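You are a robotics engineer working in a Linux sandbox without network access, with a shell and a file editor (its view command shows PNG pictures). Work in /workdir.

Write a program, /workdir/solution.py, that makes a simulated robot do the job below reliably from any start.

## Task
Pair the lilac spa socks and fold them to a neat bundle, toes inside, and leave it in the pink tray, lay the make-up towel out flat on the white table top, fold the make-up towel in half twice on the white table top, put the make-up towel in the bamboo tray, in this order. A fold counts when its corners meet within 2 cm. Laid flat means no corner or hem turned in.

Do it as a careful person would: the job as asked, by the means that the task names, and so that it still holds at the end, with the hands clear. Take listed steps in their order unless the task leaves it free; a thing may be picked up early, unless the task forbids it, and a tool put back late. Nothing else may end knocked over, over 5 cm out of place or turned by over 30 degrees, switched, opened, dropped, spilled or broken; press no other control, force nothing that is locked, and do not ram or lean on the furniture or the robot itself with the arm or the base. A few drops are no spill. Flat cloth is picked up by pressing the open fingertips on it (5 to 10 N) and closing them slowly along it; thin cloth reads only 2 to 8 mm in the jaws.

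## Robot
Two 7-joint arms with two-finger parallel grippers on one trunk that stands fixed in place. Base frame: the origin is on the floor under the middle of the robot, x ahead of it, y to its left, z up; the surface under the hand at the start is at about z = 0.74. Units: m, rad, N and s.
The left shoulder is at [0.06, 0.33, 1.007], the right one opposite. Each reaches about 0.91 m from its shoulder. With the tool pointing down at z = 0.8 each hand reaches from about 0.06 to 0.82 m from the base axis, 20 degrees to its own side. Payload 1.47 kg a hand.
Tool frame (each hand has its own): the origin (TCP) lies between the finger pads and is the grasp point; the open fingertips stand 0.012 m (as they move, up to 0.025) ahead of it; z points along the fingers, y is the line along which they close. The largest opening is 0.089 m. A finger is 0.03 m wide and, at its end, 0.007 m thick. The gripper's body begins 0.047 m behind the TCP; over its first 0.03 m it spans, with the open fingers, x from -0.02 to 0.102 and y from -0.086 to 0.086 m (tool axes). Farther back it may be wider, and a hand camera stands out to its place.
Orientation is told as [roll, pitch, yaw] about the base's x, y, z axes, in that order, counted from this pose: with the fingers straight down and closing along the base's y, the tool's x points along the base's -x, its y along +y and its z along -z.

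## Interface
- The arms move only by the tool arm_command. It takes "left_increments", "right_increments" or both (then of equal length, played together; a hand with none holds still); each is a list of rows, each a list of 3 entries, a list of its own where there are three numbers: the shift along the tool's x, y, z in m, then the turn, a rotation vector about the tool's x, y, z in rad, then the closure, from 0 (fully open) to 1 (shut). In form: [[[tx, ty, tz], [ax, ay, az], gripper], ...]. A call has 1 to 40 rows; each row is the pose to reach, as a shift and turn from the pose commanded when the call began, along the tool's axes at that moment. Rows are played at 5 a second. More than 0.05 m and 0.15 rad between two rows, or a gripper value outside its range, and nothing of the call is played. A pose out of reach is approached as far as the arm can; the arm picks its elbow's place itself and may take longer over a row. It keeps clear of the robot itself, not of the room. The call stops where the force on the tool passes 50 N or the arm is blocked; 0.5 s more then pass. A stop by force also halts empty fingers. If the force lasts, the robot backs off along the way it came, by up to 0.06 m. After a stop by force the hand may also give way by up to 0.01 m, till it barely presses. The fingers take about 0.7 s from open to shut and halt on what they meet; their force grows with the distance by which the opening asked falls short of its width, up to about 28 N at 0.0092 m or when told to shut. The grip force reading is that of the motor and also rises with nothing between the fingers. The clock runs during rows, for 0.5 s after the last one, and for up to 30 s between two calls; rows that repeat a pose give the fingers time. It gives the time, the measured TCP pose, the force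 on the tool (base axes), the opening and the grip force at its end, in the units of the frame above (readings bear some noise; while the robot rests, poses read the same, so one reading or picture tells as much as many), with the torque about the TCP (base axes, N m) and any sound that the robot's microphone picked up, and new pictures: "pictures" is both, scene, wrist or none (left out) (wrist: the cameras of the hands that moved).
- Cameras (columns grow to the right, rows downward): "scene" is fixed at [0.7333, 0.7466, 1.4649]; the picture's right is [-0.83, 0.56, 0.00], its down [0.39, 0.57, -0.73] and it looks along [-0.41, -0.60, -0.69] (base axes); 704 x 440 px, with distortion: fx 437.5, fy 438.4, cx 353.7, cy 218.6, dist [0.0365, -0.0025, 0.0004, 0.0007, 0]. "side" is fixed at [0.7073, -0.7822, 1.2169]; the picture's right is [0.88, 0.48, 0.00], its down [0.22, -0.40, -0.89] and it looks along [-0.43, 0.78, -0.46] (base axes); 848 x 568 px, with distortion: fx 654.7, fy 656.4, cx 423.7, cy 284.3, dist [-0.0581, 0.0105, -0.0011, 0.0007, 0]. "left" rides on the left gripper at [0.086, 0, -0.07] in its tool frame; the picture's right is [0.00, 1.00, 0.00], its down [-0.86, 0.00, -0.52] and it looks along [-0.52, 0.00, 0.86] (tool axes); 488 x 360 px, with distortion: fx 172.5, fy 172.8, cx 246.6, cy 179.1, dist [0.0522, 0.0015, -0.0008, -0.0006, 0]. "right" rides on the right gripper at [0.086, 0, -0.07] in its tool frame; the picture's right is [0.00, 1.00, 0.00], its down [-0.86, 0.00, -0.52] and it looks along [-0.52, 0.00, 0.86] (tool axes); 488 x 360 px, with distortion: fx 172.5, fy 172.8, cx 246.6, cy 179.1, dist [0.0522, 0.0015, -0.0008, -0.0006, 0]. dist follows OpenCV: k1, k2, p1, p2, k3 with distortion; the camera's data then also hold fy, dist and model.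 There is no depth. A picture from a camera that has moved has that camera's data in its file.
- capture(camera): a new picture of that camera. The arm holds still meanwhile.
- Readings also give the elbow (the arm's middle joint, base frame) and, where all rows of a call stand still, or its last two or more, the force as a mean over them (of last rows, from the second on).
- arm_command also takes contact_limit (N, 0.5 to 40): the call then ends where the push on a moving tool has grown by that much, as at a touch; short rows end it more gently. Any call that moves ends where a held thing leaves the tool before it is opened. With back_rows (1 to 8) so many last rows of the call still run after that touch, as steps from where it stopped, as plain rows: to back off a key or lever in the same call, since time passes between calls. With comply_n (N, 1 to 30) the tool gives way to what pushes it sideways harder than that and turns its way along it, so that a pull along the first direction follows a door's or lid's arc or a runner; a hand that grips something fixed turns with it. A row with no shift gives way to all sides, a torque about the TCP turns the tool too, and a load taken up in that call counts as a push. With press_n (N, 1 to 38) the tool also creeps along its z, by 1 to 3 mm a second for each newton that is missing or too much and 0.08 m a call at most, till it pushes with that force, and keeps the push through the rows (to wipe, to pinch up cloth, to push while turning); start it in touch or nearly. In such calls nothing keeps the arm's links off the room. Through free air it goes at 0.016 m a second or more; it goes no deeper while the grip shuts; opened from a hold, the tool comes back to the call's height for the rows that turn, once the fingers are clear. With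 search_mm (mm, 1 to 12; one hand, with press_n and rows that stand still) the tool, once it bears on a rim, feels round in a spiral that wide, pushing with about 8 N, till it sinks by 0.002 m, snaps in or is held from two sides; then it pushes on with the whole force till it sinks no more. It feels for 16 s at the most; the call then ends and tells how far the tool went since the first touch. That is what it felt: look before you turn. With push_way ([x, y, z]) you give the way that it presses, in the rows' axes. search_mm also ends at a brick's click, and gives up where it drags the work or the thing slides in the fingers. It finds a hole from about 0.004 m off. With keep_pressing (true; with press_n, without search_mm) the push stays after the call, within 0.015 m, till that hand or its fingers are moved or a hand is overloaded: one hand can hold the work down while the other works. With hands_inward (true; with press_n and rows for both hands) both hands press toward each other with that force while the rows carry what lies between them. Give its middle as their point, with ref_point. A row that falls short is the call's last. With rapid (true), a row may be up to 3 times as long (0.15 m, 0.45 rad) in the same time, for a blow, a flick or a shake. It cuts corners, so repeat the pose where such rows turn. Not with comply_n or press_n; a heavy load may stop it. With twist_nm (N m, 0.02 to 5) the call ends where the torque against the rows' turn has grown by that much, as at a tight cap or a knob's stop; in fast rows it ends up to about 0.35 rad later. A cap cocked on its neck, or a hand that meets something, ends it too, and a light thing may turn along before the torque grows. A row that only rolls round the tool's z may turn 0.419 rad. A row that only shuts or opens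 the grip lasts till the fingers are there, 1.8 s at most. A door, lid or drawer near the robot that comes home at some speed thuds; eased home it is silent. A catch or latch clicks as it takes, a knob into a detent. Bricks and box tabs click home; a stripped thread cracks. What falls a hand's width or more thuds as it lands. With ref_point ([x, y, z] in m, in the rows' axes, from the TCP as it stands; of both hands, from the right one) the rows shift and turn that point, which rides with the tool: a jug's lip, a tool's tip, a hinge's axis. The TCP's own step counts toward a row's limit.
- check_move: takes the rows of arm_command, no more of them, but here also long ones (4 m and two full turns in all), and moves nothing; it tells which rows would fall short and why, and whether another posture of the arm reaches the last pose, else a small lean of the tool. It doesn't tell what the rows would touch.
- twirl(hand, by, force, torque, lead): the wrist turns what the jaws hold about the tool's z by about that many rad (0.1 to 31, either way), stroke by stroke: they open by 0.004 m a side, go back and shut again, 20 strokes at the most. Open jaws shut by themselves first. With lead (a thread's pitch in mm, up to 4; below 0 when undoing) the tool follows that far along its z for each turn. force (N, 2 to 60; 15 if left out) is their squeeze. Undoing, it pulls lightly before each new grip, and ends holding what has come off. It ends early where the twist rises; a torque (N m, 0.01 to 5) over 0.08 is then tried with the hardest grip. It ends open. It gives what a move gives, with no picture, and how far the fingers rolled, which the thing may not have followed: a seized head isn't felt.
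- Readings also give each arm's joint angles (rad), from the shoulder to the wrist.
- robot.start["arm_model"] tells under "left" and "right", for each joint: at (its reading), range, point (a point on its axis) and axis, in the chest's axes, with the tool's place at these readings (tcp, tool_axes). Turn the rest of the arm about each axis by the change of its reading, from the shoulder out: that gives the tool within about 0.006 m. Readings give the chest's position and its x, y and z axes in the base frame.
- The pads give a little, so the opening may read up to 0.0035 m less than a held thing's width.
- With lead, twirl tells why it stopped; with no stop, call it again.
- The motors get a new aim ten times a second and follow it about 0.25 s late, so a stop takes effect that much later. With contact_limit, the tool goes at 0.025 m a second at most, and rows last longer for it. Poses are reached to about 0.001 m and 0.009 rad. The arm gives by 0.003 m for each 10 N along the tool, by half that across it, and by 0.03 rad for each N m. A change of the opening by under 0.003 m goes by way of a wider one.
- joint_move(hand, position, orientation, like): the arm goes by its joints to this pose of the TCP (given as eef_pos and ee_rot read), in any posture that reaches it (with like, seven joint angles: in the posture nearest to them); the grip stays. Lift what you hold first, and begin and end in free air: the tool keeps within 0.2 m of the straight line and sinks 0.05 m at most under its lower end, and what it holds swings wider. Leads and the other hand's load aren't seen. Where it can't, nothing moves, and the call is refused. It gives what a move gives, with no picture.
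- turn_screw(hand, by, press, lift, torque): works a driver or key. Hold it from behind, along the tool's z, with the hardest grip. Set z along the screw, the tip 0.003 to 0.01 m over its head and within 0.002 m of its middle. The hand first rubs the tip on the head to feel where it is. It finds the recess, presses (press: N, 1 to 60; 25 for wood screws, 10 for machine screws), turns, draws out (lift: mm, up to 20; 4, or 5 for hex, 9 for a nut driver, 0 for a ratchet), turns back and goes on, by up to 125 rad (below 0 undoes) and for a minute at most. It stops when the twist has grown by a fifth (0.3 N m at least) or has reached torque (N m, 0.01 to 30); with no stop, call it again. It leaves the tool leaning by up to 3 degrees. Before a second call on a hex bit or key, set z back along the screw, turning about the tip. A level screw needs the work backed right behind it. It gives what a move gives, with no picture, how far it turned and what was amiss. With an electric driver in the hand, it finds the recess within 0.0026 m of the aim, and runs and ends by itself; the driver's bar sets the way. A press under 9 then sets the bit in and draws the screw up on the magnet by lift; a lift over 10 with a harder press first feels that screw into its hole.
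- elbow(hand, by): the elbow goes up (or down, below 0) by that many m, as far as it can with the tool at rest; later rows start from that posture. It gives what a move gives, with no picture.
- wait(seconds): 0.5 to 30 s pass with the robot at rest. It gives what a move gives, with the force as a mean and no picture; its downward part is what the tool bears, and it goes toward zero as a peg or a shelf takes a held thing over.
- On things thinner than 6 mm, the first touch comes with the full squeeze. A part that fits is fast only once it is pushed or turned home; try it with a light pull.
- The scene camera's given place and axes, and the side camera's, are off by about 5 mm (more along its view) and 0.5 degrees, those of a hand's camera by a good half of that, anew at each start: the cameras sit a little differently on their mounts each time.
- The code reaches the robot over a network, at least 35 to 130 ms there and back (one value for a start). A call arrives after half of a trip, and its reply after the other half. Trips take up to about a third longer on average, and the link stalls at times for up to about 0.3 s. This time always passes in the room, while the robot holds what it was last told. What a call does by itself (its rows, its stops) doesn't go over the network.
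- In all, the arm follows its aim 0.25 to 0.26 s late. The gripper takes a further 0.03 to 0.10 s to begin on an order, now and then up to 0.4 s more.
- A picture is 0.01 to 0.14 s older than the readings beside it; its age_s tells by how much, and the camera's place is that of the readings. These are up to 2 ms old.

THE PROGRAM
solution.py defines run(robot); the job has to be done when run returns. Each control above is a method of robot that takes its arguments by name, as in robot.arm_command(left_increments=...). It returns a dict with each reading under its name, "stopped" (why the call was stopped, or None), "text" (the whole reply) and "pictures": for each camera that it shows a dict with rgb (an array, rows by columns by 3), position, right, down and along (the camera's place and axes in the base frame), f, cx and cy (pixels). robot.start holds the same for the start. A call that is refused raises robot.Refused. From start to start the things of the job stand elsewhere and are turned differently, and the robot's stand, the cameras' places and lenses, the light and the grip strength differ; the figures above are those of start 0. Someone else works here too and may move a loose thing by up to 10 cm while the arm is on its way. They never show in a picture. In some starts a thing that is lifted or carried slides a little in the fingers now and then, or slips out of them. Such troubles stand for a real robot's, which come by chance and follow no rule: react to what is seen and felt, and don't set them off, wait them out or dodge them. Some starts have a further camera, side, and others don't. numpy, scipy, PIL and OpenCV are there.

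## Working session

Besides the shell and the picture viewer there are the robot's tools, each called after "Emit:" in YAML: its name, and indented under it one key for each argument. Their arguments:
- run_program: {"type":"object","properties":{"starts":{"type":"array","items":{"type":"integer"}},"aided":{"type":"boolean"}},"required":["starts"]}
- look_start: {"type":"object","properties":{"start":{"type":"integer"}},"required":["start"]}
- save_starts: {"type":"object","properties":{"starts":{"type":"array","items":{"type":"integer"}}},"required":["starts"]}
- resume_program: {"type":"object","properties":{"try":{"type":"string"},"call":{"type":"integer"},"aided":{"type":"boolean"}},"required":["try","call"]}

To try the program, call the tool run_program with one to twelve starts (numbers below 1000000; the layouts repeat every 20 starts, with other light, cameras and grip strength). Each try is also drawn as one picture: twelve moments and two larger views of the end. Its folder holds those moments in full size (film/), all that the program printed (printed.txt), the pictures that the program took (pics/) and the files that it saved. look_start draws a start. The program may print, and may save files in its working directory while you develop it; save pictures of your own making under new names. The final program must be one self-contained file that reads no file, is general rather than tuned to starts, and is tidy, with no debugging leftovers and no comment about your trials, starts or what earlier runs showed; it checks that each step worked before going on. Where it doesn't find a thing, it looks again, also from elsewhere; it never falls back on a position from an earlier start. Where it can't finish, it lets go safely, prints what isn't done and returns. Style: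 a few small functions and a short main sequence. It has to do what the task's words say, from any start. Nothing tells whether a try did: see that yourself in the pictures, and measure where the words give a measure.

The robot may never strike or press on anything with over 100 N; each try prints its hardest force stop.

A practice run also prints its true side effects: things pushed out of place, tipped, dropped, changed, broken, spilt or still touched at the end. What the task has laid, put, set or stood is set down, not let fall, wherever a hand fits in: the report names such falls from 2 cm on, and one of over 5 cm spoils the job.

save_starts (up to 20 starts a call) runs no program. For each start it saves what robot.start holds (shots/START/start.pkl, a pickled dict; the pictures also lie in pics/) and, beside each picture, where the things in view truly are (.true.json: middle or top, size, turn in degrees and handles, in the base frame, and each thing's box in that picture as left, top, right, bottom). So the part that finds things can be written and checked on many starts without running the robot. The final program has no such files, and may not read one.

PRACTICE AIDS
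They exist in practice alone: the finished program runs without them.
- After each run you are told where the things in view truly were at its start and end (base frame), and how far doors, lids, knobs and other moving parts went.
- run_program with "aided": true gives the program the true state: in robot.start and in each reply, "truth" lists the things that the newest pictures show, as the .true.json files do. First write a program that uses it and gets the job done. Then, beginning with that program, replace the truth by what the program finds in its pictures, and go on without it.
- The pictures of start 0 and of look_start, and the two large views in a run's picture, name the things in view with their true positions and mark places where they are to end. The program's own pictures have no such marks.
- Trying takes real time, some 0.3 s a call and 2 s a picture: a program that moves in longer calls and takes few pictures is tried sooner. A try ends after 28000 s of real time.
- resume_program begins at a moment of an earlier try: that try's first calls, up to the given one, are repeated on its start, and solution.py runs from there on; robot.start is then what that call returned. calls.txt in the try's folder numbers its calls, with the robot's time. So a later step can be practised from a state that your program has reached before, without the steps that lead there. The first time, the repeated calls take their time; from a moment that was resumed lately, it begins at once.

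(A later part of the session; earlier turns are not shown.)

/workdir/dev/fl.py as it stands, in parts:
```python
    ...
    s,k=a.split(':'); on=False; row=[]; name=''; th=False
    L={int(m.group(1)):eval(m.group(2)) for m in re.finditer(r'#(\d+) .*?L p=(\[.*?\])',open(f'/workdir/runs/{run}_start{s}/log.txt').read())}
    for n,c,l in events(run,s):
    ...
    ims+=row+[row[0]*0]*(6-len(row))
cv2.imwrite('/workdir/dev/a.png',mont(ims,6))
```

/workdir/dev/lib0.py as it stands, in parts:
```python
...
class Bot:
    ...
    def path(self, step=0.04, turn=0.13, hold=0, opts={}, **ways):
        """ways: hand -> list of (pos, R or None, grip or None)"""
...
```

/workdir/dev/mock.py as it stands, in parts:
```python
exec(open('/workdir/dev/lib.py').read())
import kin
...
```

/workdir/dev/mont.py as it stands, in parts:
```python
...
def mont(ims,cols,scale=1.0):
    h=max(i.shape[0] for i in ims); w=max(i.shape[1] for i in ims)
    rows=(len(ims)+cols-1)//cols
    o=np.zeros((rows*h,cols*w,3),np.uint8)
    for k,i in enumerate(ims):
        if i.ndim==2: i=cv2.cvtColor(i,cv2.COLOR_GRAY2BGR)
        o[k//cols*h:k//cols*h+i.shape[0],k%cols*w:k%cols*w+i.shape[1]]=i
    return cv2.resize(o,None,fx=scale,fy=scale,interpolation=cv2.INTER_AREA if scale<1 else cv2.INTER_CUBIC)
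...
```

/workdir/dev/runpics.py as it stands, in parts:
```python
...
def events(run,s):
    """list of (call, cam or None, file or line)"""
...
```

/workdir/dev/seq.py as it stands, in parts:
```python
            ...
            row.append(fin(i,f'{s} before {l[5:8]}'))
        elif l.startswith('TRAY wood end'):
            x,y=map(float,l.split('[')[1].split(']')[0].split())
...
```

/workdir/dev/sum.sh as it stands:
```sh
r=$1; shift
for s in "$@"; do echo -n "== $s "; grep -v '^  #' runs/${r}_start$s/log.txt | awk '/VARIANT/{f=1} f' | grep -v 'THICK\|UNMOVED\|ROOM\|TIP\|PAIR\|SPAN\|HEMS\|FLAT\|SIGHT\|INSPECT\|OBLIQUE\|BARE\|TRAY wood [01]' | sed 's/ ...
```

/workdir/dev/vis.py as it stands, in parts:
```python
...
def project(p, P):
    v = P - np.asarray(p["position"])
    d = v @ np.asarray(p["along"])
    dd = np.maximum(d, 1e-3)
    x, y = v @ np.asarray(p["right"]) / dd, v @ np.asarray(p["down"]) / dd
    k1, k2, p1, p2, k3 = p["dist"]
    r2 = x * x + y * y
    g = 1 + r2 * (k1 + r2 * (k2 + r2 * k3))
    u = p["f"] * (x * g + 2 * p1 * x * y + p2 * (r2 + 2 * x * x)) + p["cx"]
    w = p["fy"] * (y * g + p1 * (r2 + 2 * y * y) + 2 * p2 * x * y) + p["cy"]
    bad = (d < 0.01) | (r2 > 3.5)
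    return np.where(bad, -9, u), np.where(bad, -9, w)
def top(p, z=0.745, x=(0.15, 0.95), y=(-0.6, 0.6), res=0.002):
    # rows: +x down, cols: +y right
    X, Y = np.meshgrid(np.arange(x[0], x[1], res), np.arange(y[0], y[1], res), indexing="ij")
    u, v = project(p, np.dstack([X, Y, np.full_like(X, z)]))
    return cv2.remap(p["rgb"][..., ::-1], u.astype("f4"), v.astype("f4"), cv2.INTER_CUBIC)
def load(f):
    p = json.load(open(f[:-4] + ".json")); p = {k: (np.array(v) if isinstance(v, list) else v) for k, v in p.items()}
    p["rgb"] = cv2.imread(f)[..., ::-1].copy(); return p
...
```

Emit:
run_program:
  starts: [162,166,174,177,179,167,160,163,164,165,169,172]
  aided: true

```text
start 162: the program ran to its end; ended at 482 s after 263 calls; force stops 0; side effects: none; picture: runs/017_start162/film.png
truly, at the start (base frame, m): pink tray top [0.41, 0.383, 0.746], turned -92.0 degrees; lilac spa sock middle [0.633, 0.057, 0.743]; lilac spa sock middle [0.376, 0.061, 0.743]; make-up towel middle [0.399, -0.264, 0.761]; white table top top [0.634, -0.05, 0.74], turned -90.0 degrees; bamboo tray top [0.836, 0.583, 0.746], turned 107.0 degrees; pink tray middle [0.41, 0.383, 0.757], turned -92.0 degrees
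truly, at the end (base frame, m): pink tray top [0.41, 0.383, 0.746], turned -92.0 degrees; lilac spa sock middle [0.435, -0.598, 0.792]; lilac spa sock middle [0.337, 0.46, 0.778]; make-up towel middle [0.84, 0.58, 0.767]; white table top top [0.634, -0.05, 0.74], turned -90.0 degrees; bamboo tray top [0.836, 0.583, 0.746], turned 107.0 degrees; bamboo tray middle [0.836, 0.583, 0.757], turned 107.0 degrees; folded blue t-shirt middle [0.438, -0.534, 0.769], turned -89.0 degrees; folded grey t-shirt middle [0.455, -0.529, 0.749], turned -91.0 degrees
(10, 0.05, 'B40/3 D50/9 B40/7') True

start 166: the program ran to its end; ended at 1235 s after 709 calls; force stops 0; side effects: none; picture: runs/017_start166/film.png
truly, at the start (base frame, m): pink tray top [0.354, 0.369, 0.746], turned -76.0 degrees; lilac spa sock middle [0.583, 0.002, 0.743]; lilac spa sock middle [0.325, 0.031, 0.743]; make-up towel middle [0.367, -0.295, 0.761]; white table top top [0.584, -0.1, 0.74], turned -90.0 degrees; bamboo tray top [0.797, 0.491, 0.746], turned -117.0 degrees; green t-shirt middle [0.712, -0.54, 0.785]; pink tray middle [0.354, 0.369, 0.757], turned -76.0 degrees; folded blue t-shirt middle [0.388, -0.584, 0.769], turned -89.0 degrees; folded grey t-shirt middle [0.405, -0.579, 0.749], turned -91.0 degrees
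truly, at the end (base frame, m): pink tray top [0.354, 0.369, 0.746], turned -76.0 degrees; lilac spa sock middle [0.403, -0.599, 0.807]; lilac spa sock middle [0.312, 0.479, 0.766]; make-up towel middle [0.811, 0.489, 0.765]; white table top top [0.584, -0.1, 0.74], turned -90.0 degrees; bamboo tray top [0.797, 0.491, 0.746], turned -117.0 degrees; bamboo tray middle [0.797, 0.491, 0.757], turned -117.0 degrees; folded blue t-shirt middle [0.388, -0.584, 0.769], turned -89.0 degrees
(10, 0.065, 'B55/3 D50/9 B55/7') True

start 174: the program ran to its end; ended at 722 s after 393 calls; force stops 0; side effects: none; picture: runs/017_start174/film.png
truly, at the start (base frame, m): pink tray top [0.34, 0.474, 0.746], turned -106.0 degrees; lilac spa sock middle [0.283, 0.133, 0.743]; lilac spa sock middle [0.559, 0.155, 0.743]; make-up towel middle [0.373, -0.199, 0.762]; white table top top [0.584, 0.0, 0.74], turned -90.0 degrees; bamboo tray top [0.704, 0.654, 0.746], turned -81.0 degrees; pink tray middle [0.34, 0.474, 0.757], turned -106.0 degrees; bamboo tray middle [0.704, 0.654, 0.757], turned -81.0 degrees
truly, at the end (base frame, m): pink tray top [0.34, 0.474, 0.746], turned -106.0 degrees; lilac spa sock middle [0.315, 0.472, 0.766]; lilac spa sock middle [0.446, -0.627, 0.776]; make-up towel middle [0.71, 0.653, 0.763]; white table top top [0.584, 0.0, 0.74], turned -90.0 degrees; bamboo tray top [0.704, 0.654, 0.746], turned -81.0 degrees; bamboo tray middle [0.704, 0.654, 0.757], turned -81.0 degrees; folded blue t-shirt middle [0.388, -0.484, 0.769], turned -89.0 degrees; folded grey t-shirt middle [0.405, -0.479, 0.749], turned -91.0 degrees; pink tray middle [0.34, 0.474, 0.757], turned -106.0 degrees
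(16, 0.05, 'B40/7 B55/3 B55/7') True

start 177: the program ran to its end; ended at 1025 s after 574 calls; force stops 0; side effects: none; picture: runs/017_start177/film.png
truly, at the start (base frame, m): pink tray top [0.384, 0.408, 0.746], turned -78.0 degrees; lilac spa sock middle [0.534, 0.021, 0.743]; lilac spa sock middle [0.325, 0.04, 0.743]; make-up towel middle [0.37, -0.287, 0.761]; white table top top [0.584, -0.1, 0.74], turned -90.0 degrees; bamboo tray top [0.781, 0.485, 0.746], turned -16.0 degrees; pink tray middle [0.384, 0.408, 0.757], turned -78.0 degrees
truly, at the end (base frame, m): pink tray top [0.384, 0.408, 0.746], turned -78.0 degrees; lilac spa sock middle [0.405, -0.59, 0.795]; lilac spa sock middle [0.351, 0.458, 0.762]; make-up towel middle [0.791, 0.479, 0.761]; white table top top [0.584, -0.1, 0.74], turned -90.0 degrees; bamboo tray top [0.781, 0.485, 0.746], turned -16.0 degrees; bamboo tray middle [0.781, 0.485, 0.757], turned -16.0 degrees; folded blue t-shirt middle [0.388, -0.584, 0.769], turned -89.0 degrees; pink tray middle [0.384, 0.408, 0.757], turned -78.0 degrees
(10, 0.065, 'B55/7 B40/3 D50/9') True

start 179: the program ran to its end; ended at 1026 s after 449 calls; force stops 0; side effects: spa towel is still touched; picture: runs/017_start179/film.png
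truly, at the start (base frame, m): pink tray top [0.452, 0.338, 0.746], turned -124.0 degrees; lilac spa sock middle [0.584, -0.031, 0.743]; lilac spa sock middle [0.423, -0.034, 0.743]; make-up towel middle [0.38, -0.348, 0.762]; white table top top [0.634, -0.15, 0.74], turned -90.0 degrees; bamboo tray top [0.813, 0.493, 0.746], turned 33.0 degrees; pink tray middle [0.452, 0.338, 0.757], turned -124.0 degrees; folded blue t-shirt middle [0.438, -0.634, 0.769], turned -89.0 degrees; folded grey t-shirt middle [0.455, -0.629, 0.749], turned -91.0 degrees
truly, at the end (base frame, m): pink tray top [0.452, 0.338, 0.746], turned -124.0 degrees; lilac spa sock middle [0.405, -0.594, 0.798]; lilac spa sock middle [0.32, 0.458, 0.759]; make-up towel middle [0.512, -0.068, 0.747]; white table top top [0.634, -0.15, 0.74], turned -90.0 degrees; bamboo tray top [0.813, 0.493, 0.746], turned 33.0 degrees; pink tray middle [0.452, 0.338, 0.757], turned -124.0 degrees
capped

start 167: the program ran to its end; ended at 943 s after 517 calls; force stops 0; side effects: none; picture: runs/017_start167/film.png
truly, at the start (base frame, m): pink tray top [0.372, 0.402, 0.746], turned -102.0 degrees; lilac spa sock middle [0.286, 0.047, 0.743]; lilac spa sock middle [0.564, 0.059, 0.743]; make-up towel middle [0.37, -0.296, 0.762]; white table top top [0.584, -0.1, 0.74], turned -90.0 degrees; bamboo tray top [0.77, 0.42, 0.746], turned 123.0 degrees; pink tray middle [0.372, 0.402, 0.757], turned -102.0 degrees
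truly, at the end (base frame, m): pink tray top [0.372, 0.402, 0.746], turned -102.0 degrees; lilac spa sock middle [0.313, 0.458, 0.774]; lilac spa sock middle [0.438, -0.587, 0.796]; make-up towel middle [0.77, 0.421, 0.762]; white table top top [0.584, -0.1, 0.74], turned -90.0 degrees; bamboo tray top [0.765, 0.417, 0.746], turned 123.0 degrees; bamboo tray middle [0.765, 0.417, 0.757], turned 123.0 degrees; pink tray middle [0.372, 0.402, 0.757], turned -102.0 degrees; folded blue t-shirt middle [0.388, -0.584, 0.769], turned -89.0 degrees
(10, 0.065, 'B70/5 B40/7 B45/3') True

start 160: the program ran to its end; ended at 1154 s after 624 calls; force stops 0; side effects: none; picture: runs/017_start160/film.png
truly, at the start (base frame, m): pink tray top [0.316, 0.382, 0.746], turned -83.0 degrees; lilac spa sock middle [0.583, -0.013, 0.743]; lilac spa sock middle [0.325, 0.016, 0.743]; make-up towel middle [0.328, -0.29, 0.761]; white table top top [0.584, -0.1, 0.74], turned -90.0 degrees; bamboo tray top [0.569, 0.375, 0.746], turned -90.0 degrees; green t-shirt middle [0.712, -0.54, 0.785]; pink tray middle [0.316, 0.382, 0.757], turned -83.0 degrees; bamboo tray middle [0.569, 0.375, 0.757], turned -90.0 degrees; folded blue t-shirt middle [0.388, -0.584, 0.769], turned -89.0 degrees; folded grey t-shirt middle [0.405, -0.579, 0.749], turned -91.0 degrees
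truly, at the end (base frame, m): pink tray top [0.316, 0.382, 0.746], turned -83.0 degrees; lilac spa sock middle [0.431, -0.594, 0.798]; lilac spa sock middle [0.34, 0.448, 0.764]; make-up towel middle [0.579, 0.381, 0.762]; white table top top [0.584, -0.1, 0.74], turned -90.0 degrees; bamboo tray top [0.569, 0.375, 0.746], turned -90.0 degrees; bamboo tray middle [0.569, 0.375, 0.757], turned -90.0 degrees; pink tray middle [0.316, 0.382, 0.757], turned -83.0 degrees; folded blue t-shirt middle [0.388, -0.584, 0.769], turned -89.0 degrees
(10, 0.05, 'B40/3 B55/7 D50/9 B45/3') True

start 163: the program ran to its end; ended at 1125 s after 598 calls; force stops 0; side effects: none; picture: runs/017_start163/film.png
truly, at the start (base frame, m): pink tray top [0.361, 0.381, 0.746], turned -85.0 degrees; lilac spa sock middle [0.424, 0.012, 0.743]; lilac spa sock middle [0.634, 0.017, 0.743]; make-up towel middle [0.44, -0.282, 0.762]; white table top top [0.634, -0.1, 0.74], turned -90.0 degrees; bamboo tray top [0.619, 0.375, 0.746], turned -90.0 degrees; green t-shirt middle [0.762, -0.54, 0.785]; pink tray middle [0.361, 0.381, 0.757], turned -85.0 degrees; bamboo tray middle [0.619, 0.375, 0.757], turned -90.0 degrees; folded blue t-shirt middle [0.438, -0.584, 0.769], turned -89.0 degrees; folded grey t-shirt middle [0.455, -0.579, 0.749], turned -91.0 degrees
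truly, at the end (base frame, m): pink tray top [0.361, 0.381, 0.746], turned -85.0 degrees; lilac spa sock middle [0.317, 0.472, 0.771]; lilac spa sock middle [0.431, -0.592, 0.795]; make-up towel middle [0.625, 0.371, 0.764]; white table top top [0.634, -0.1, 0.74], turned -90.0 degrees; bamboo tray top [0.619, 0.375, 0.746], turned -90.0 degrees; bamboo tray middle [0.619, 0.375, 0.757], turned -90.0 degrees; pink tray middle [0.361, 0.381, 0.757], turned -85.0 degrees; folded blue t-shirt middle [0.438, -0.584, 0.769], turned -89.0 degrees
(10, 0.065, 'B55/3 B40/7 B70/5 B55/7') True

start 164: the program ran to its end; ended at 1173 s after 586 calls; force stops 0; side effects: spa towel is still touched; picture: runs/017_start164/film.png
truly, at the start (base frame, m): pink tray top [0.379, 0.394, 0.746], turned -92.0 degrees; lilac spa sock middle [0.336, 0.062, 0.743]; lilac spa sock middle [0.614, 0.103, 0.743]; make-up towel middle [0.384, -0.246, 0.761]; white table top top [0.634, -0.05, 0.74], turned -90.0 degrees; bamboo tray top [0.619, 0.425, 0.746], turned -90.0 degrees; pink tray middle [0.379, 0.394, 0.757], turned -92.0 degrees; bamboo tray middle [0.619, 0.425, 0.757], turned -90.0 degrees
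truly, at the end (base frame, m): pink tray top [0.379, 0.394, 0.746], turned -92.0 degrees; lilac spa sock middle [0.312, 0.465, 0.776]; make-up towel middle [0.52, -0.048, 0.744]; white table top top [0.634, -0.05, 0.74], turned -90.0 degrees; bamboo tray top [0.619, 0.425, 0.746], turned -90.0 degrees; pink tray middle [0.379, 0.394, 0.757], turned -92.0 degrees; green t-shirt middle [0.762, -0.49, 0.785]
capped

start 165: the program ran to its end; ended at 1168 s after 628 calls; force stops 0; side effects: none; picture: runs/017_start165/film.png
truly, at the start (base frame, m): pink tray top [0.332, 0.287, 0.746], turned -92.0 degrees; lilac spa sock middle [0.373, -0.049, 0.743]; lilac spa sock middle [0.584, -0.047, 0.743]; make-up towel middle [0.348, -0.364, 0.762]; white table top top [0.584, -0.15, 0.74], turned -90.0 degrees; bamboo tray top [0.574, 0.326, 0.746], turned -91.0 degrees; pink tray middle [0.332, 0.287, 0.757], turned -92.0 degrees; bamboo tray middle [0.574, 0.326, 0.757], turned -91.0 degrees
truly, at the end (base frame, m): pink tray top [0.332, 0.287, 0.746], turned -92.0 degrees; lilac spa sock middle [0.343, 0.455, 0.758]; lilac spa sock middle [0.406, -0.593, 0.794]; make-up towel middle [0.582, 0.323, 0.766]; white table top top [0.584, -0.15, 0.74], turned -90.0 degrees; bamboo tray top [0.57, 0.326, 0.746], turned -91.0 degrees; bamboo tray middle [0.57, 0.326, 0.757], turned -91.0 degrees; pink tray middle [0.332, 0.287, 0.757], turned -92.0 degrees
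(10, 0.05, 'B55/7 D50/9 B40/3 B40/7') True

start 169: the program ran to its end; ended at 964 s after 506 calls; force stops 0; side effects: none; picture: runs/017_start169/film.png
truly, at the start (base frame, m): pink tray top [0.319, 0.4, 0.746], turned -87.0 degrees; lilac spa sock middle [0.324, 0.077, 0.743]; lilac spa sock middle [0.583, 0.076, 0.743]; make-up towel middle [0.347, -0.238, 0.762]; white table top top [0.584, -0.05, 0.74], turned -90.0 degrees; bamboo tray top [0.569, 0.425, 0.746], turned -90.0 degrees; pink tray middle [0.319, 0.4, 0.757], turned -87.0 degrees; bamboo tray middle [0.569, 0.425, 0.757], turned -90.0 degrees
truly, at the end (base frame, m): pink tray top [0.319, 0.4, 0.746], turned -87.0 degrees; lilac spa sock middle [0.343, 0.456, 0.761]; lilac spa sock middle [0.431, -0.594, 0.795]; make-up towel middle [0.584, 0.42, 0.762]; white table top top [0.584, -0.05, 0.74], turned -90.0 degrees; bamboo tray top [0.569, 0.425, 0.746], turned -90.0 degrees; bamboo tray middle [0.569, 0.425, 0.757], turned -90.0 degrees; pink tray middle [0.319, 0.4, 0.757], turned -87.0 degrees; folded blue t-shirt middle [0.388, -0.534, 0.769], turned -89.0 degrees; folded grey t-shirt middle [0.405, -0.529, 0.749], turned -91.0 degrees
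(10, 0.065, 'D50/9 B40/3 B55/7 B55/3') True

start 172: the program ran to its end; ended at 1050 s after 524 calls; force stops 0; side effects: none; picture: runs/017_start172/film.png
truly, at the start (base frame, m): pink tray top [0.35, 0.409, 0.746], turned -90.0 degrees; lilac spa sock middle [0.424, 0.085, 0.743]; lilac spa sock middle [0.633, 0.06, 0.743]; make-up towel middle [0.413, -0.216, 0.761]; white table top top [0.634, -0.05, 0.74], turned -90.0 degrees; bamboo tray top [0.625, 0.433, 0.746], turned -92.0 degrees; pink tray middle [0.35, 0.409, 0.757], turned -90.0 degrees; bamboo tray middle [0.625, 0.433, 0.757], turned -92.0 degrees; folded blue t-shirt middle [0.438, -0.534, 0.769], turned -89.0 degrees; folded grey t-shirt middle [0.455, -0.529, 0.749], turned -91.0 degrees
truly, at the end (base frame, m): pink tray top [0.35, 0.409, 0.746], turned -90.0 degrees; lilac spa sock middle [0.33, 0.484, 0.768]; lilac spa sock middle [0.435, -0.592, 0.797]; make-up towel middle [0.641, 0.429, 0.763]; white table top top [0.634, -0.05, 0.74], turned -90.0 degrees; bamboo tray top [0.625, 0.433, 0.746], turned -92.0 degrees; bamboo tray middle [0.625, 0.433, 0.757], turned -92.0 degrees; pink tray middle [0.35, 0.409, 0.757], turned -90.0 degrees; folded blue t-shirt middle [0.438, -0.534, 0.769], turned -89.0 degrees; folded grey t-shirt middle [0.455, -0.529, 0.749], turned -91.0 degrees
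(16, 0.05, 'B70/5 B55/3 B40/7 D50/9') True
```

```bash
cd /workdir; sed -i 's/TRAY wood/TRAY bamboo/; s/| cut -c1-100/| cut -c1-90/' dev/sum.sh; sed -i "s/l.startswith('TRAY wood end')/l.startswith('TRAY bamboo end')/" dev/seq.py; for s in 162 166 174 177 179 167 160 163 164 165 169 172; do sh dev/sum.sh 017 $s | sed 's/PLY/P/g; s/left/l/g; s/right/r/g; s/[(),'"'"']//g' ; echo; done
```

```text
== 162 VARIANT 10 0.05 B40/3 D50/9 B40/7|18 0 0.0339 0.213 0.209 0.76|M|MISHAP the fingers caught no cloth|72 0 0.0793 0.516 0.245 0.63|M|133 0 0.1288 0.452 0.3 0.95|159 1 0.0672 0.294 0.234 0.98|P 10|181 2 0.0354 0.23 0.158 0.97|SIDE B40/3 0|209 V 0.0328 0.222 0.158 0.93|SIDE D50/9 1|237 V 0.0318 0.226 0.153 0.92|SIDE B40/7 2|TRAY bamboo end [0.84  0.588] 0.0 [0.231 0.174 0.759 0.03]|OK False|

== 166 VARIANT 10 0.065 B55/3 D50/9 B55/7|18 0 0.0327 0.211 0.203 0.76|M|90 0 0.1287 0.452 0.302 0.94|117 1 0.066 0.296 0.232 0.96|P 10|139 2 0.0352 0.222 0.165 0.96|SIDE B55/3 0|165 V 0.0356 0.222 0.177 0.91|SIDE ruined 1|176 2 0.0353 0.22 0.178 0.9|M|259 0 0.1263 0.451 0.301 0.93|280 0 0.1283 0.45 0.296 0.96|306 1 0.0667 0.294 0.232 0.98|P 10|328 2 0.0356 0.233 0.163 0.94|SIDE B55/3 0|356 V 0.0336 0.221 0.162 0.94|SIDE D50/9 1|383 V 0.0356 0.229 0.2 0.78|SIDE ruined 2|393 2 0.0356 0.228 0.2 0.78|M|454 0 0.1263 0.45 0.297 0.94|480 1 0.066 0.293 0.231 0.98|P 10|502 2 0.0365 0.235 0.161 0.97|SIDE B55/3 0|530 V 0.0374 0.216 0.18 0.96|SIDE ruined 1|540 2 0.0372 0.216 0.178 0.97|M|612 0 0.1237 0.452 0.297 0.92|633 0 0.1282 0.452 0.295 0.96|659 1 0.067 0.296 0.235 0.96|P 10|681 2 0.0355 0.227 0.162 0.96|SIDE B55/7 0|TRAY bamboo end [0.796 0.488] 0.0 [0.22 0.166 0.877 0.032]|OK True|

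== 174 VARIANT 16 0.05 B40/7 B55/3 B55/7|19 0 0.0325 0.21 0.202 0.76|M|78 0 0.0661 0.442 0.288 0.52|M|138 0 0.0514 0.49 0.176 0.6|MISHAP the cloth slipped from the fingers|176 0 0.0301 0.224 0.177 0.76|M|255 0 0.13 0.456 0.301 0.95|281 1 0.0669 0.298 0.233 0.96|P 16|P 22|310 2 0.0352 0.224 0.168 0.94|SIDE B40/7 0|337 V 0.0334 0.219 0.164 0.93|SIDE B55/3 1|366 V 0.0312 0.212 0.162 0.91|SIDE B55/7 2|TRAY bamboo end [0.7   0.656] 0.0 [0.224 0.158 0.911 0.032]|OK True|

== 177 VARIANT 10 0.065 B55/7 B40/3 D50/9|18 0 0.0331 0.215 0.204 0.75|M|77 0 0.1273 0.454 0.297 0.94|103 1 0.0655 0.293 0.231 0.97|P 10|125 2 0.0349 0.226 0.16 0.97|SIDE B55/7 0|153 V 0.0328 0.216 0.168 0.9|SIDE B40/3 1|180 V 0.0349 0.21 0.194 0.86|SIDE ruined 2|190 2 0.0349 0.21 0.194 0.86|M|261 0 0.1267 0.456 0.296 0.94|288 1 0.0655 0.292 0.232 0.97|P 10|310 2 0.0366 0.23 0.167 0.95|SIDE B55/7 0|336 V 0.0354 0.227 0.18 0.87|SIDE ruined 1|346 2 0.0355 0.226 0.181 0.87|M|MISHAP no long hem of the towel shows|416 0 0.0478 0.293 0.236 0.69|M|477 0 0.1264 0.454 0.297 0.94|498 0 0.1297 0.454 0.294 0.97|524 1 0.0659 0.294 0.23 0.97|P 10|546 2 0.0352 0.233 0.157 0.96|SIDE D50/9 0|TRAY bamboo end [0.78  0.488] 0.0 [0.244 0.188 0.803 0.037]|OK False|

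== 179 VARIANT 16 0.05 D50/9 B55/3 B45/6|19 0 0.0295 0.196 0.196 0.77|M|MISHAP no long hem of the towel shows|88 0 0.0481 0.458 0.141 0.75|M|MISHAP the fingers caught no cloth|164 0 0.0627 0.444 0.218 0.65|M|223 0 0.103 0.434 0.288 0.82|MISHAP the fingers caught no cloth|238 0 0.1051 0.43 0.287 0.85|MISHAP the fingers caught no cloth|253 0 0.1125 0.446 0.284 0.89|274 0 0.1251 0.444 0.295 0.96|300 1 0.0626 0.294 0.224 0.95|P 16|P 22|P 30|MISHAP the fingers caught only one layer|340 2 0.0614 0.283 0.223 0.97|P 16|P 22|P 30|MISHAP the fingers caught only one layer|381 2 0.061 0.278 0.224 0.98|P 16|P 22|P 30|MISHAP the fingers caught only one layer|421 2 0.0604 0.276 0.224 0.98|P 16|P 22|P 30|

== 167 VARIANT 10 0.065 B70/5 B40/7 B45/3|18 0 0.0338 0.22 0.208 0.74|M|101 0 0.1274 0.452 0.296 0.95|127 1 0.0644 0.294 0.228 0.96|P 10|150 2 0.035 0.223 0.163 0.96|SIDE B70/5 0|176 V 0.0325 0.207 0.169 0.93|SIDE B40/7 1|204 V 0.034 0.204 0.188 0.89|SIDE ruined 2|214 2 0.0342 0.204 0.188 0.89|M|285 0 0.1283 0.45 0.297 0.96|312 1 0.0653 0.294 0.227 0.98|P 10|334 2 0.0374 0.226 0.178 0.93|M|415 0 0.1288 0.451 0.297 0.96|441 1 0.0651 0.298 0.225 0.97|P 10|464 2 0.0343 0.22 0.162 0.96|SIDE B70/5 0|490 V 0.0332 0.216 0.164 0.94|SIDE B45/3 1|TRAY bamboo end [0.768 0.416] 0.0 [0.22 0.165 0.913 0.033]|OK True|

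== 160 VARIANT 10 0.05 B40/3 B55/7 D50/9 B45/3|18 0 0.0343 0.229 0.202 0.74|M|78 0 0.1279 0.448 0.3 0.95|104 1 0.0653 0.299 0.226 0.97|P 10|P 16|P 24|MISHAP the fingers caught only one layer|144 2 0.0628 0.289 0.224 0.97|P 10|P 16|173 2 0.0349 0.221 0.164 0.96|SIDE B40/3 0|200 V 0.0356 0.211 0.183 0.92|SIDE ruined 1|211 2 0.0358 0.212 0.184 0.92|M|283 0 0.1293 0.45 0.299 0.96|309 1 0.0646 0.298 0.223 0.97|P 10|331 2 0.0347 0.221 0.163 0.96|SIDE B40/3 0|358 V 0.0345 0.22 0.171 0.92|SIDE B55/7 1|384 V 0.0313 0.203 0.183 0.84|SIDE ruined 2|394 2 0.0313 0.202 0.182 0.85|M|MISHAP no long hem of the towel shows|464 0 0.047 0.448 0.137 0.77|M|548 0 0.1263 0.447 0.303 0.93|574 1 0.0653 0.299 0.223 0.98|P 10|596 2 0.0342 0.222 0.156 0.99|SIDE B45/3 0|TRAY bamboo end [0.568 0.376] 0.0 [0.224 0.18 0.847 0.034]|OK False|

== 163 VARIANT 10 0.065 B55/3 B40/7 B70/5 B55/7|18 0 0.0332 0.211 0.206 0.77|M|101 0 0.1208 0.449 0.298 0.9|122 0 0.1237 0.448 0.297 0.93|144 0 0.1263 0.451 0.298 0.94|165 0 0.1265 0.452 0.297 0.94|191 1 0.0666 0.297 0.229 0.98|P 10|213 2 0.0358 0.228 0.163 0.96|SIDE B55/3 0|241 V 0.0367 0.228 0.187 0.86|SIDE ruined 1|251 2 0.0368 0.229 0.189 0.85|M|MISHAP no long hem of the towel shows|320 0 0.0488 0.458 0.146 0.73|M|MISHAP no long hem of the towel shows|390 0 0.0511 0.477 0.147 0.73|M|MISHAP the cloth slipped from the fingers|452 0 0.027 0.242 0.169 0.66|M|523 0 0.1284 0.45 0.299 0.95|550 1 0.0658 0.296 0.23 0.97|P 10|572 2 0.0353 0.232 0.16 0.95|SIDE B55/7 0|TRAY bamboo end [0.616 0.368] 0.0 [0.218 0.16 0.87 0.03]|OK True|

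== 164 VARIANT 16 0.05 B40/7 B70/5 B55/3 D50/9|18 0 0.0326 0.21 0.205 0.76|M|101 0 0.1214 0.452 0.297 0.91|122 0 0.126 0.454 0.294 0.94|148 1 0.0649 0.296 0.228 0.96|MISHAP the towel has been moved|166 2 0.0648 0.296 0.228 0.96|P 16|P 22|P 30|MISHAP the fingers caught only one layer|202 2 0.0641 0.284 0.23 0.98|P 16|224 2 0.0446 0.275 0.215 0.76|M|MISHAP no long hem of the towel shows|293 0 0.0386 0.454 0.109 0.78|M|MISHAP no long hem of the towel shows|364 0 0.0536 0.446 0.142 0.84|M|423 0 0.1288 0.452 0.298 0.95|449 1 0.0666 0.296 0.229 0.98|MISHAP the towel has been moved|466 2 0.0663 0.296 0.228 0.98|P 16|P 22|493 2 0.0415 0.248 0.232 0.72|M|552 0 0.1183 0.452 0.293 0.89|573 0 0.1301 0.455 0.297 0.96|

== 165 VARIANT 10 0.05 B55/7 D50/9 B40/3 B40/7|18 0 0.0347 0.233 0.206 0.73|M|87 0 0.0517 0.407 0.217 0.59|M|158 0 0.1282 0.454 0.301 0.94|179 0 0.1277 0.453 0.296 0.95|205 1 0.0668 0.298 0.232 0.97|P 10|P 16|234 2 0.0355 0.23 0.16 0.97|SIDE B55/7 0|260 V 0.0319 0.211 0.162 0.93|SIDE D50/9 1|287 V 0.0323 0.224 0.175 0.82|SIDE ruined 2|297 2 0.0323 0.223 0.177 0.82|MISHAP the cloth slipped from the fingers|312 0 0.0174 0.171 0.15 0.67|M|370 0 0.1228 0.449 0.299 0.92|391 0 0.127 0.45 0.302 0.93|417 1 0.0664 0.294 0.23 0.98|P 10|P 16|448 2 0.0371 0.231 0.177 0.91|M|518 0 0.123 0.451 0.298 0.91|539 0 0.1274 0.452 0.297 0.95|565 1 0.0648 0.3 0.226 0.96|MISHAP the towel has been moved|581 2 0.0648 0.3 0.226 0.96|P 10|602 2 0.0365 0.23 0.164 0.97|SIDE B40/7 0|TRAY bamboo end [0.576 0.32 ] 0.0 [0.199 0.174 0.769 0.027]|OK False|

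== 169 VARIANT 10 0.065 D50/9 B40/3 B55/7 B55/3|18 0 0.0327 0.216 0.198 0.77|M|77 0 0.1287 0.454 0.299 0.95|103 1 0.0673 0.3 0.232 0.97|P 10|125 2 0.037 0.233 0.167 0.95|SIDE D50/9 0|152 V 0.0345 0.219 0.181 0.87|SIDE ruined 1|162 2 0.0345 0.219 0.181 0.87|M|MISHAP no long hem of the towel shows|233 0 0.0424 0.359 0.183 0.65|M|314 0 0.1313 0.453 0.3 0.97|340 1 0.0677 0.3 0.23 0.98|P 10|P 16|369 2 0.0395 0.243 0.221 0.74|M|431 0 0.1268 0.453 0.298 0.94|457 1 0.0668 0.302 0.229 0.97|P 10|479 2 0.0375 0.24 0.168 0.93|SIDE B55/3 0|TRAY bamboo end [0.576 0.424] 0.0 [0.22 0.162 0.946 0.034]|OK True|

== 172 VARIANT 16 0.05 B70/5 B55/3 B40/7 D50/9|17 0 0.0328 0.21 0.202 0.77|M|76 0 0.1291 0.452 0.3 0.95|103 1 0.0652 0.301 0.226 0.96|P 16|P 22|P 30|MISHAP the fingers caught only one layer|144 2 0.0643 0.29 0.227 0.98|P 16|P 22|P 30|MISHAP the fingers caught only one layer|184 2 0.0628 0.287 0.228 0.96|P 16|207 2 0.0386 0.229 0.203 0.83|M|MISHAP the fingers caught no cloth|273 0 0.05 0.506 0.189 0.52|M|341 0 0.1298 0.452 0.301 0.95|368 1 0.0527 0.308 0.182 0.94|M|426 0 0.1293 0.454 0.301 0.95|448 0 0.1306 0.454 0.299 0.96|474 1 0.0669 0.296 0.23 0.98|P 16|496 2 0.0355 0.228 0.158 0.99|SIDE D50/9 0|TRAY bamboo end [0.628 0.432] 0.0 [0.232 0.164 0.822 0.031]|OK False|
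```

```bash
cd /workdir; cat > dev/seq.py <<'EOF'
# seq.py run cols starts... : rectified inspections of the quarter fold at each stage, and the tray
import sys; sys.path.insert(0,'/workdir/dev')
from vis import *; from mont import mont; from runpics import *
run=sys.argv[1]; cols=int(sys.argv[2]); ims=[]
def fin(i,t):
    i=(255*(i/255.)**0.7).astype('u1'); i=cv2.addWeighted(i,2,cv2.GaussianBlur(i,(0,0),3),-1,0); cv2.putText(i,t,(5,15),0,0.5,(255,0,0),1); return i
for s in sys.argv[3:]:
    last={}; prev='fresh'
    for n,c,l in events(run,s):
        if c: last[c]=l
        elif l.startswith('PLY'): prev='fresh'
        elif l.startswith('INSPECT'):
            x,y=eval(l[8:]); i=top(load(last['right']),0.75,(x-0.125,x+0.125),(y-0.15,y+0.15),0.001)[:250,:300]; cv2.line(i,(10,30),(30,30),(0,0,255),2)
            ims.append(fin(i,f'{s} #{n} {prev}'))
        elif l.startswith('SIDE'): prev=l.split()[1]
        elif l.startswith('TRAY bamboo end'):
            x,y=map(float,l.split('[')[1].split(']')[0].split())
            ims.append(fin(top(load(last['left']),0.76,(x-0.15,x+0.15),(y-0.18,y+0.18),0.0012)[:250,:300],f'{s} tray {prev}'))
cv2.imwrite('/workdir/dev/a.png',mont(ims,cols))
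EOF
python dev/seq.py 017 6 162 166 174 177 167; cp dev/a.png dev/b.png; python dev/seq.py 017 6 160 163 165 169 172
```

```text
(no output)
```

View /workdir/dev/b.png

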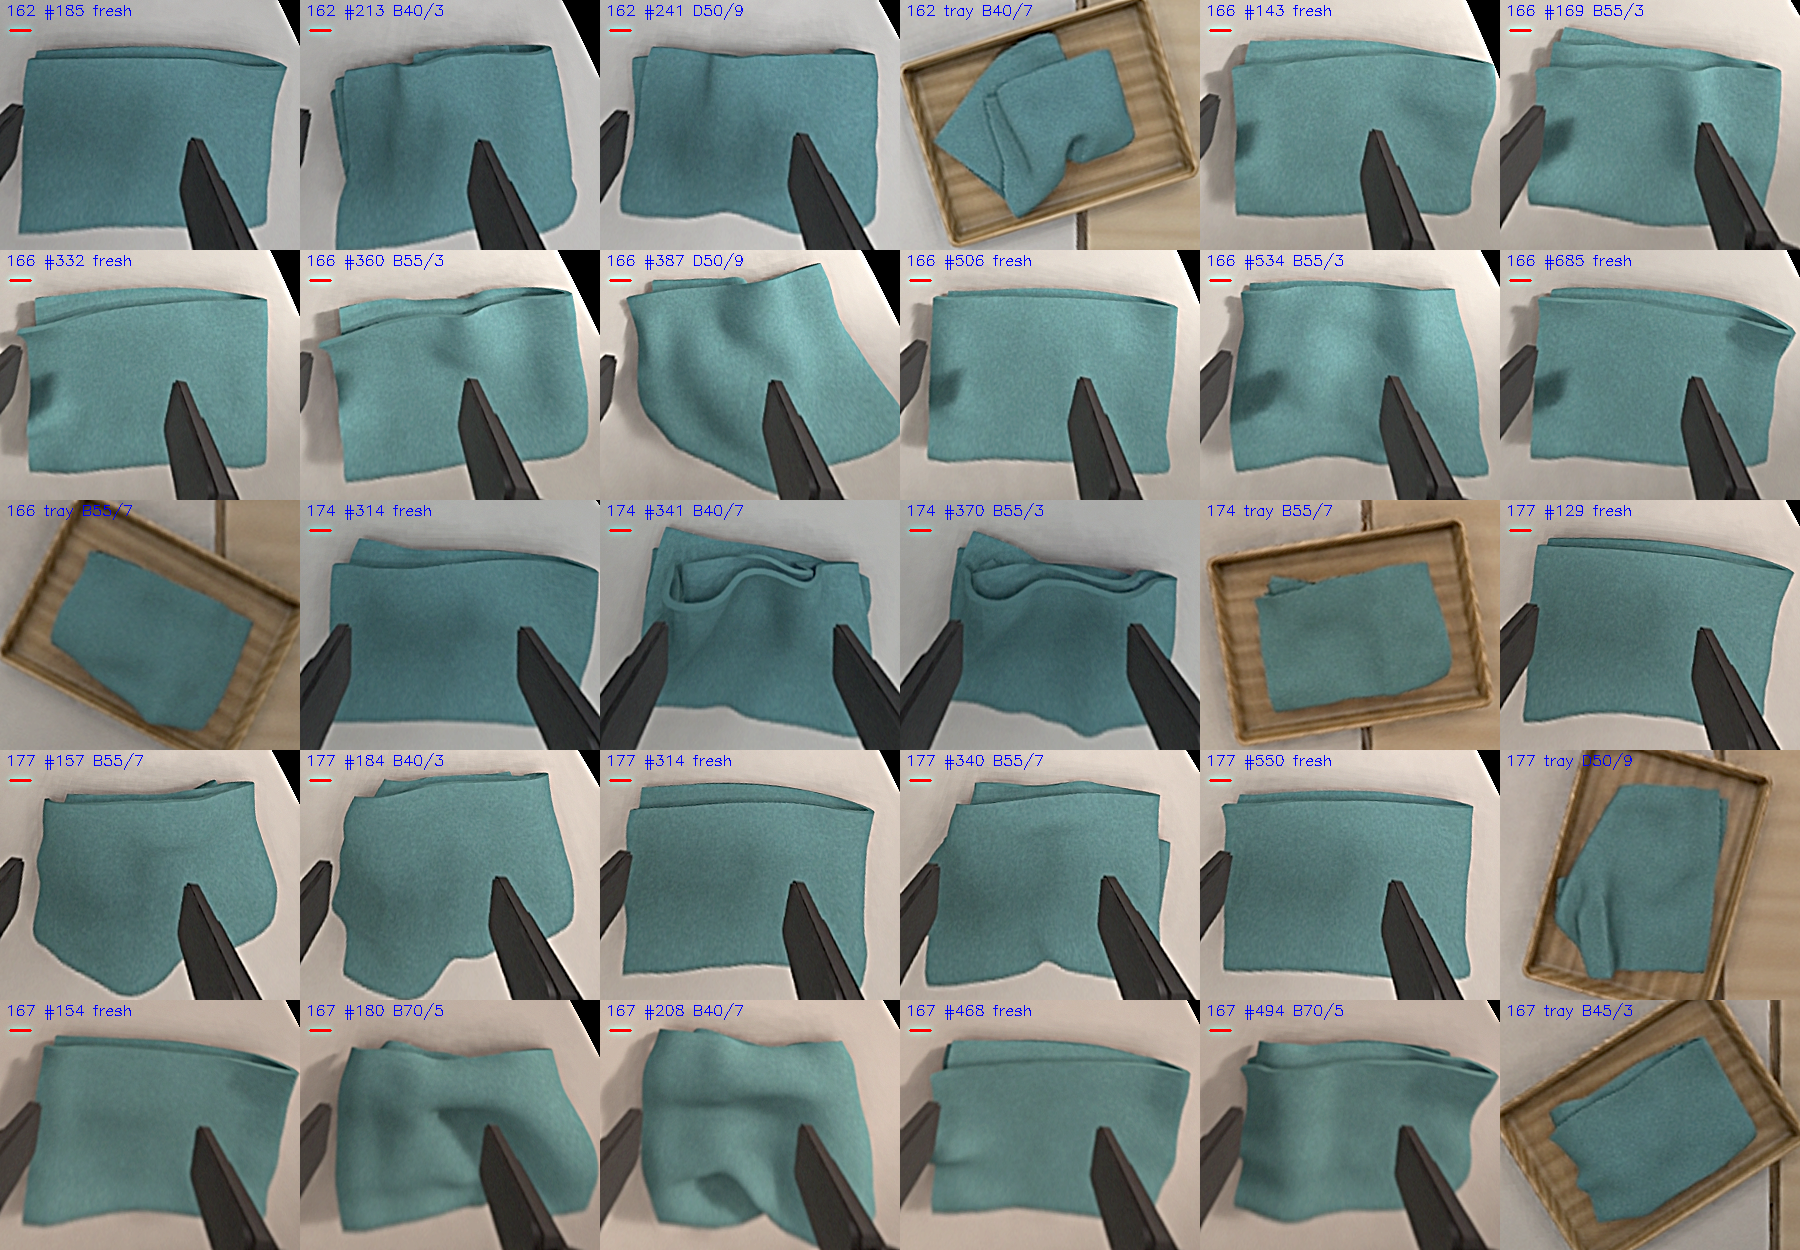

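View /workdir/dev/a.png

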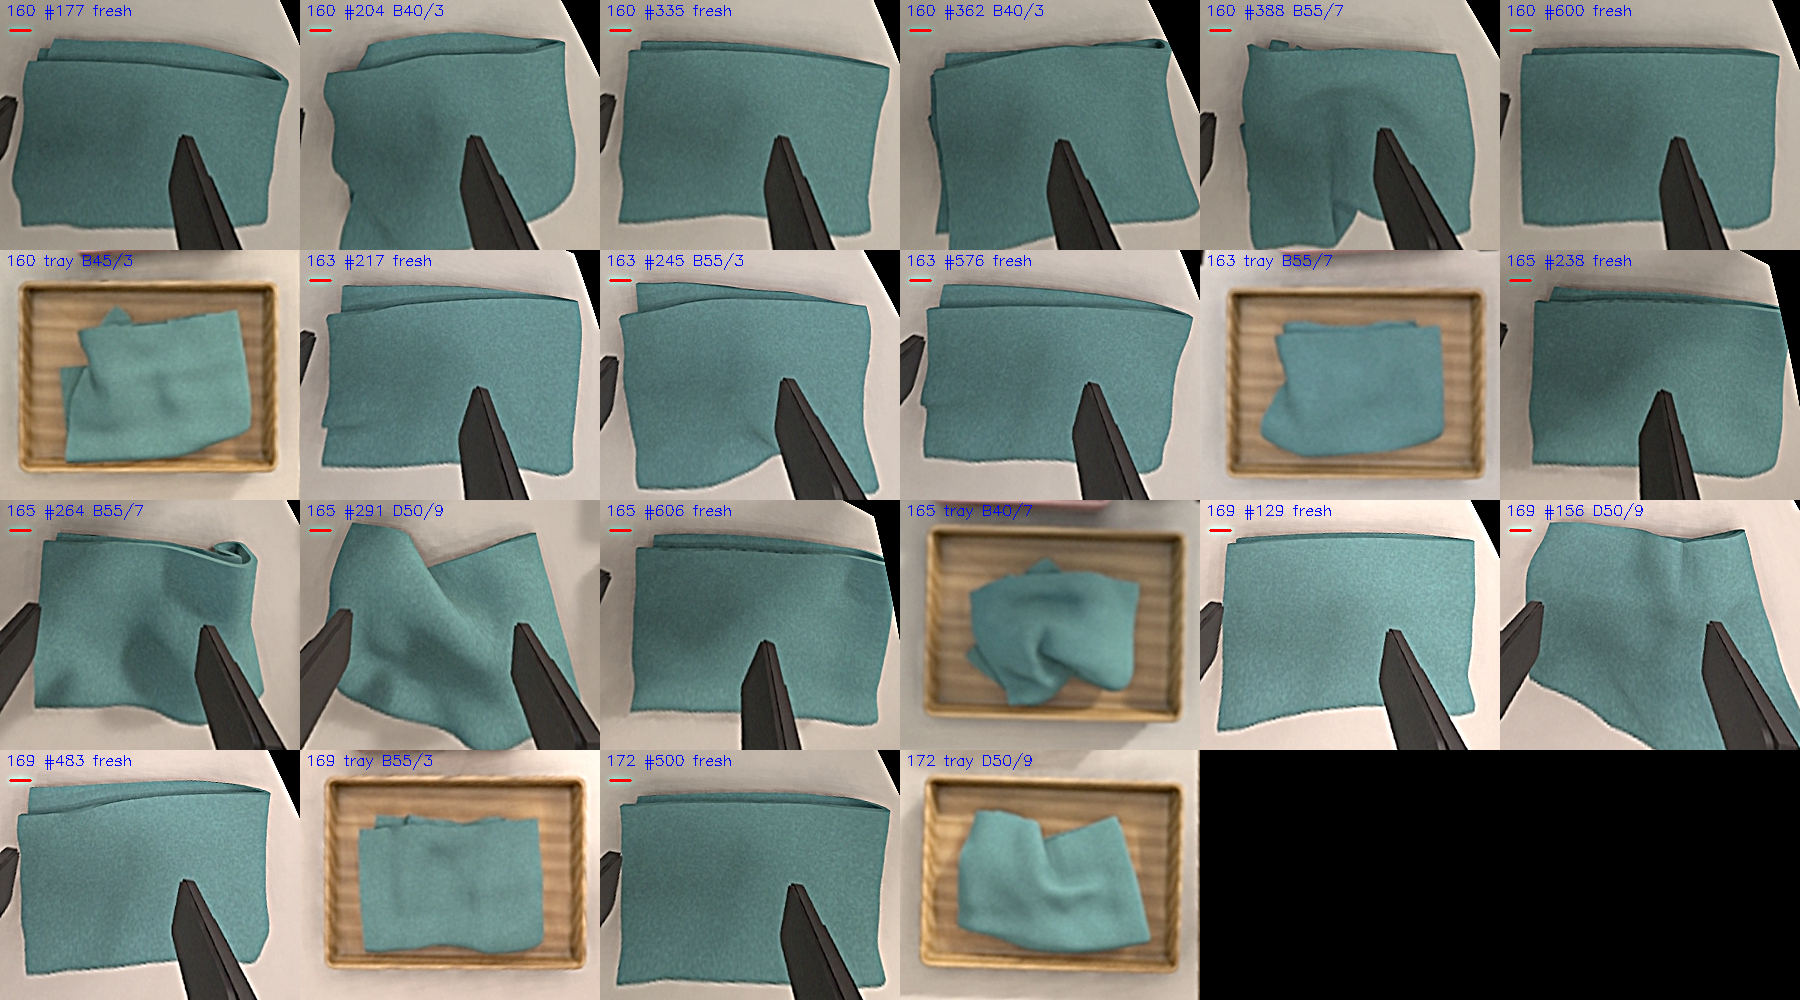

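```bash
cd /workdir; grep -n 'capture' runs/017_start163/log.txt | grep -E '#(191|213|214|241|598|597|596|595) ' | cut -c1-420; ls runs/017_start163/pics | tail -5; python - <<'EOF'
import json,glob
f=sorted(glob.glob('/workdir/runs/017_start163/pics/*.json'))[-1]; print(f, open(f).read()[:800])
EOF
cat > dev/f2p.py <<'EOF'
# f2p.py run start:call ... : side pictures of the fold that follows a call
import sys,re; sys.path.insert(0,'/workdir/dev')
from vis import *; from mont import mont; from runpics import *
run=sys.argv[1]; ims=[]
for a in sys.argv[2:]:
    s,k=a.split(':'); k=int(k)
    L={int(m.group(1)):eval(m.group(2)) for m in re.finditer(r'#(\d+) .*?R p=(\[.*?\])',open(f'/workdir/runs/{run}_start{s}/log.txt').read())}
    row=[]
    for n,l in [(n,l) for n,c,l in events(run,s) if c=='side' and n<=k][-3:]:
        p=load(l); i=p['rgb'][...,::-1]
        P=np.array(L[max(m for m in L if m<n)])-[0.03*(len(row)==1),0,0.06 if len(row)==0 else 0]
        if len(row)==2: P=last
        last=P; u,v=project(p,P); r=int(0.13*p['f']/np.linalg.norm(P-p['position']))
        i=cv2.getRectSubPix(np.ascontiguousarray(i),(2*r,int(1.6*r)),(float(u),float(v)))
        i=cv2.resize(i,(320,256),interpolation=cv2.INTER_CUBIC); i=(255*(i/255.)**0.6).astype('u1'); i=cv2.addWeighted(i,2,cv2.GaussianBlur(i,(0,0),3),-1,0); cv2.putText(i,f'{s} #{n}',(5,15),0,0.5,(0,0,255),1); row.append(i)
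    ims+=row
cv2.imwrite('/workdir/dev/a.png',mont(ims,6))
EOF
python dev/f2p.py 017 163:217 169:129 163:576 166:506 166:332 167:154 167:468 160:600 169:483 172:500
```

```text
240:  #191 capture right pic 69 ('lila', [0.317, 0.472, 0.771], [[0.278, 0.415, 0.749], [0.37, 0.439, 0.747], [0.37, 0.523, 0.752], [0.286, 0.524, 0.753]], 0.805, None) ('lila', [0.431, -0.592, 0.795], [[0.365, -0.553, 0.782], [0.358, -0.617, 0.784], [0.504, -0.628, 0.796], [0.492, -0.56, 0.781]], 0.821, None) ('make', [0.514, -0.125, 0.746], [[0.362, -0.223, 0.756], [0.657, -0.238, 0.748], [0.664, -0.014, 0.758], [0
269:  #213 capture right pic 77 ('lila', [0.317, 0.472, 0.771], [[0.278, 0.415, 0.749], [0.37, 0.439, 0.747], [0.37, 0.523, 0.752], [0.286, 0.524, 0.753]], 0.805, None) ('lila', [0.431, -0.592, 0.795], [[0.365, -0.553, 0.782], [0.358, -0.617, 0.784], [0.504, -0.628, 0.796], [0.492, -0.56, 0.781]], 0.821, None) ('make', [0.552, -0.13, 0.751], [[0.468, -0.234, 0.75], [0.623, -0.244, 0.761], [0.627, -0.022, 0.761], [0.4
271:  #214 capture side pic 78 ('lila', [0.317, 0.472, 0.771], [[0.278, 0.415, 0.749], [0.37, 0.439, 0.747], [0.37, 0.523, 0.752], [0.286, 0.524, 0.753]], 0.805, None) ('lila', [0.431, -0.592, 0.795], [[0.365, -0.553, 0.782], [0.358, -0.617, 0.784], [0.504, -0.628, 0.796], [0.492, -0.56, 0.781]], 0.821, None) ('make', [0.552, -0.13, 0.751], [[0.468, -0.234, 0.75], [0.623, -0.244, 0.761], [0.627, -0.022, 0.761], [0.47
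302:  #241 capture right pic 88 ('lila', [0.317, 0.472, 0.771], [[0.278, 0.415, 0.749], [0.37, 0.439, 0.747], [0.37, 0.523, 0.752], [0.286, 0.524, 0.753]], 0.805, None) ('lila', [0.431, -0.592, 0.795], [[0.365, -0.553, 0.782], [0.358, -0.617, 0.784], [0.504, -0.628, 0.796], [0.492, -0.56, 0.781]], 0.821, None) ('make', [0.552, -0.045, 0.751], [[0.479, 0.063, 0.756], [0.461, -0.154, 0.749], [0.65, -0.142, 0.753], [0.6
732:  #598 capture left pic 197 ('lila', [0.317, 0.472, 0.771], [[0.278, 0.415, 0.749], [0.37, 0.439, 0.747], [0.37, 0.523, 0.752], [0.286, 0.524, 0.753]], 0.805, None) ('lila', [0.431, -0.592, 0.795], [[0.365, -0.553, 0.782], [0.358, -0.617, 0.784], [0.504, -0.628, 0.796], [0.492, -0.56, 0.781]], 0.821, None) ('make', [0.625, 0.371, 0.764], [[0.55, 0.473, 0.766], [0.551, 0.288, 0.753], [0.688, 0.265, 0.751], [0.684,
649_left.png
650_side.json
650_side.png
654_left.json
654_left.png
/workdir/runs/017_start163/pics/654_left.json {"position": [0.5739, 0.3645, 1.162], "right": [0.0684, -0.9976, -0.0053], "down": [-0.9931, -0.0687, 0.0944], "along": [-0.0946, -0.0013, -0.9955], "f": 172.5, "cx": 246.6, "cy": 179.1, "fy": 172.8, "dist": [0.0522, 0.0015, -0.0008, -0.0006, 0], "model": "radial", "age_s": 0.046}
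```

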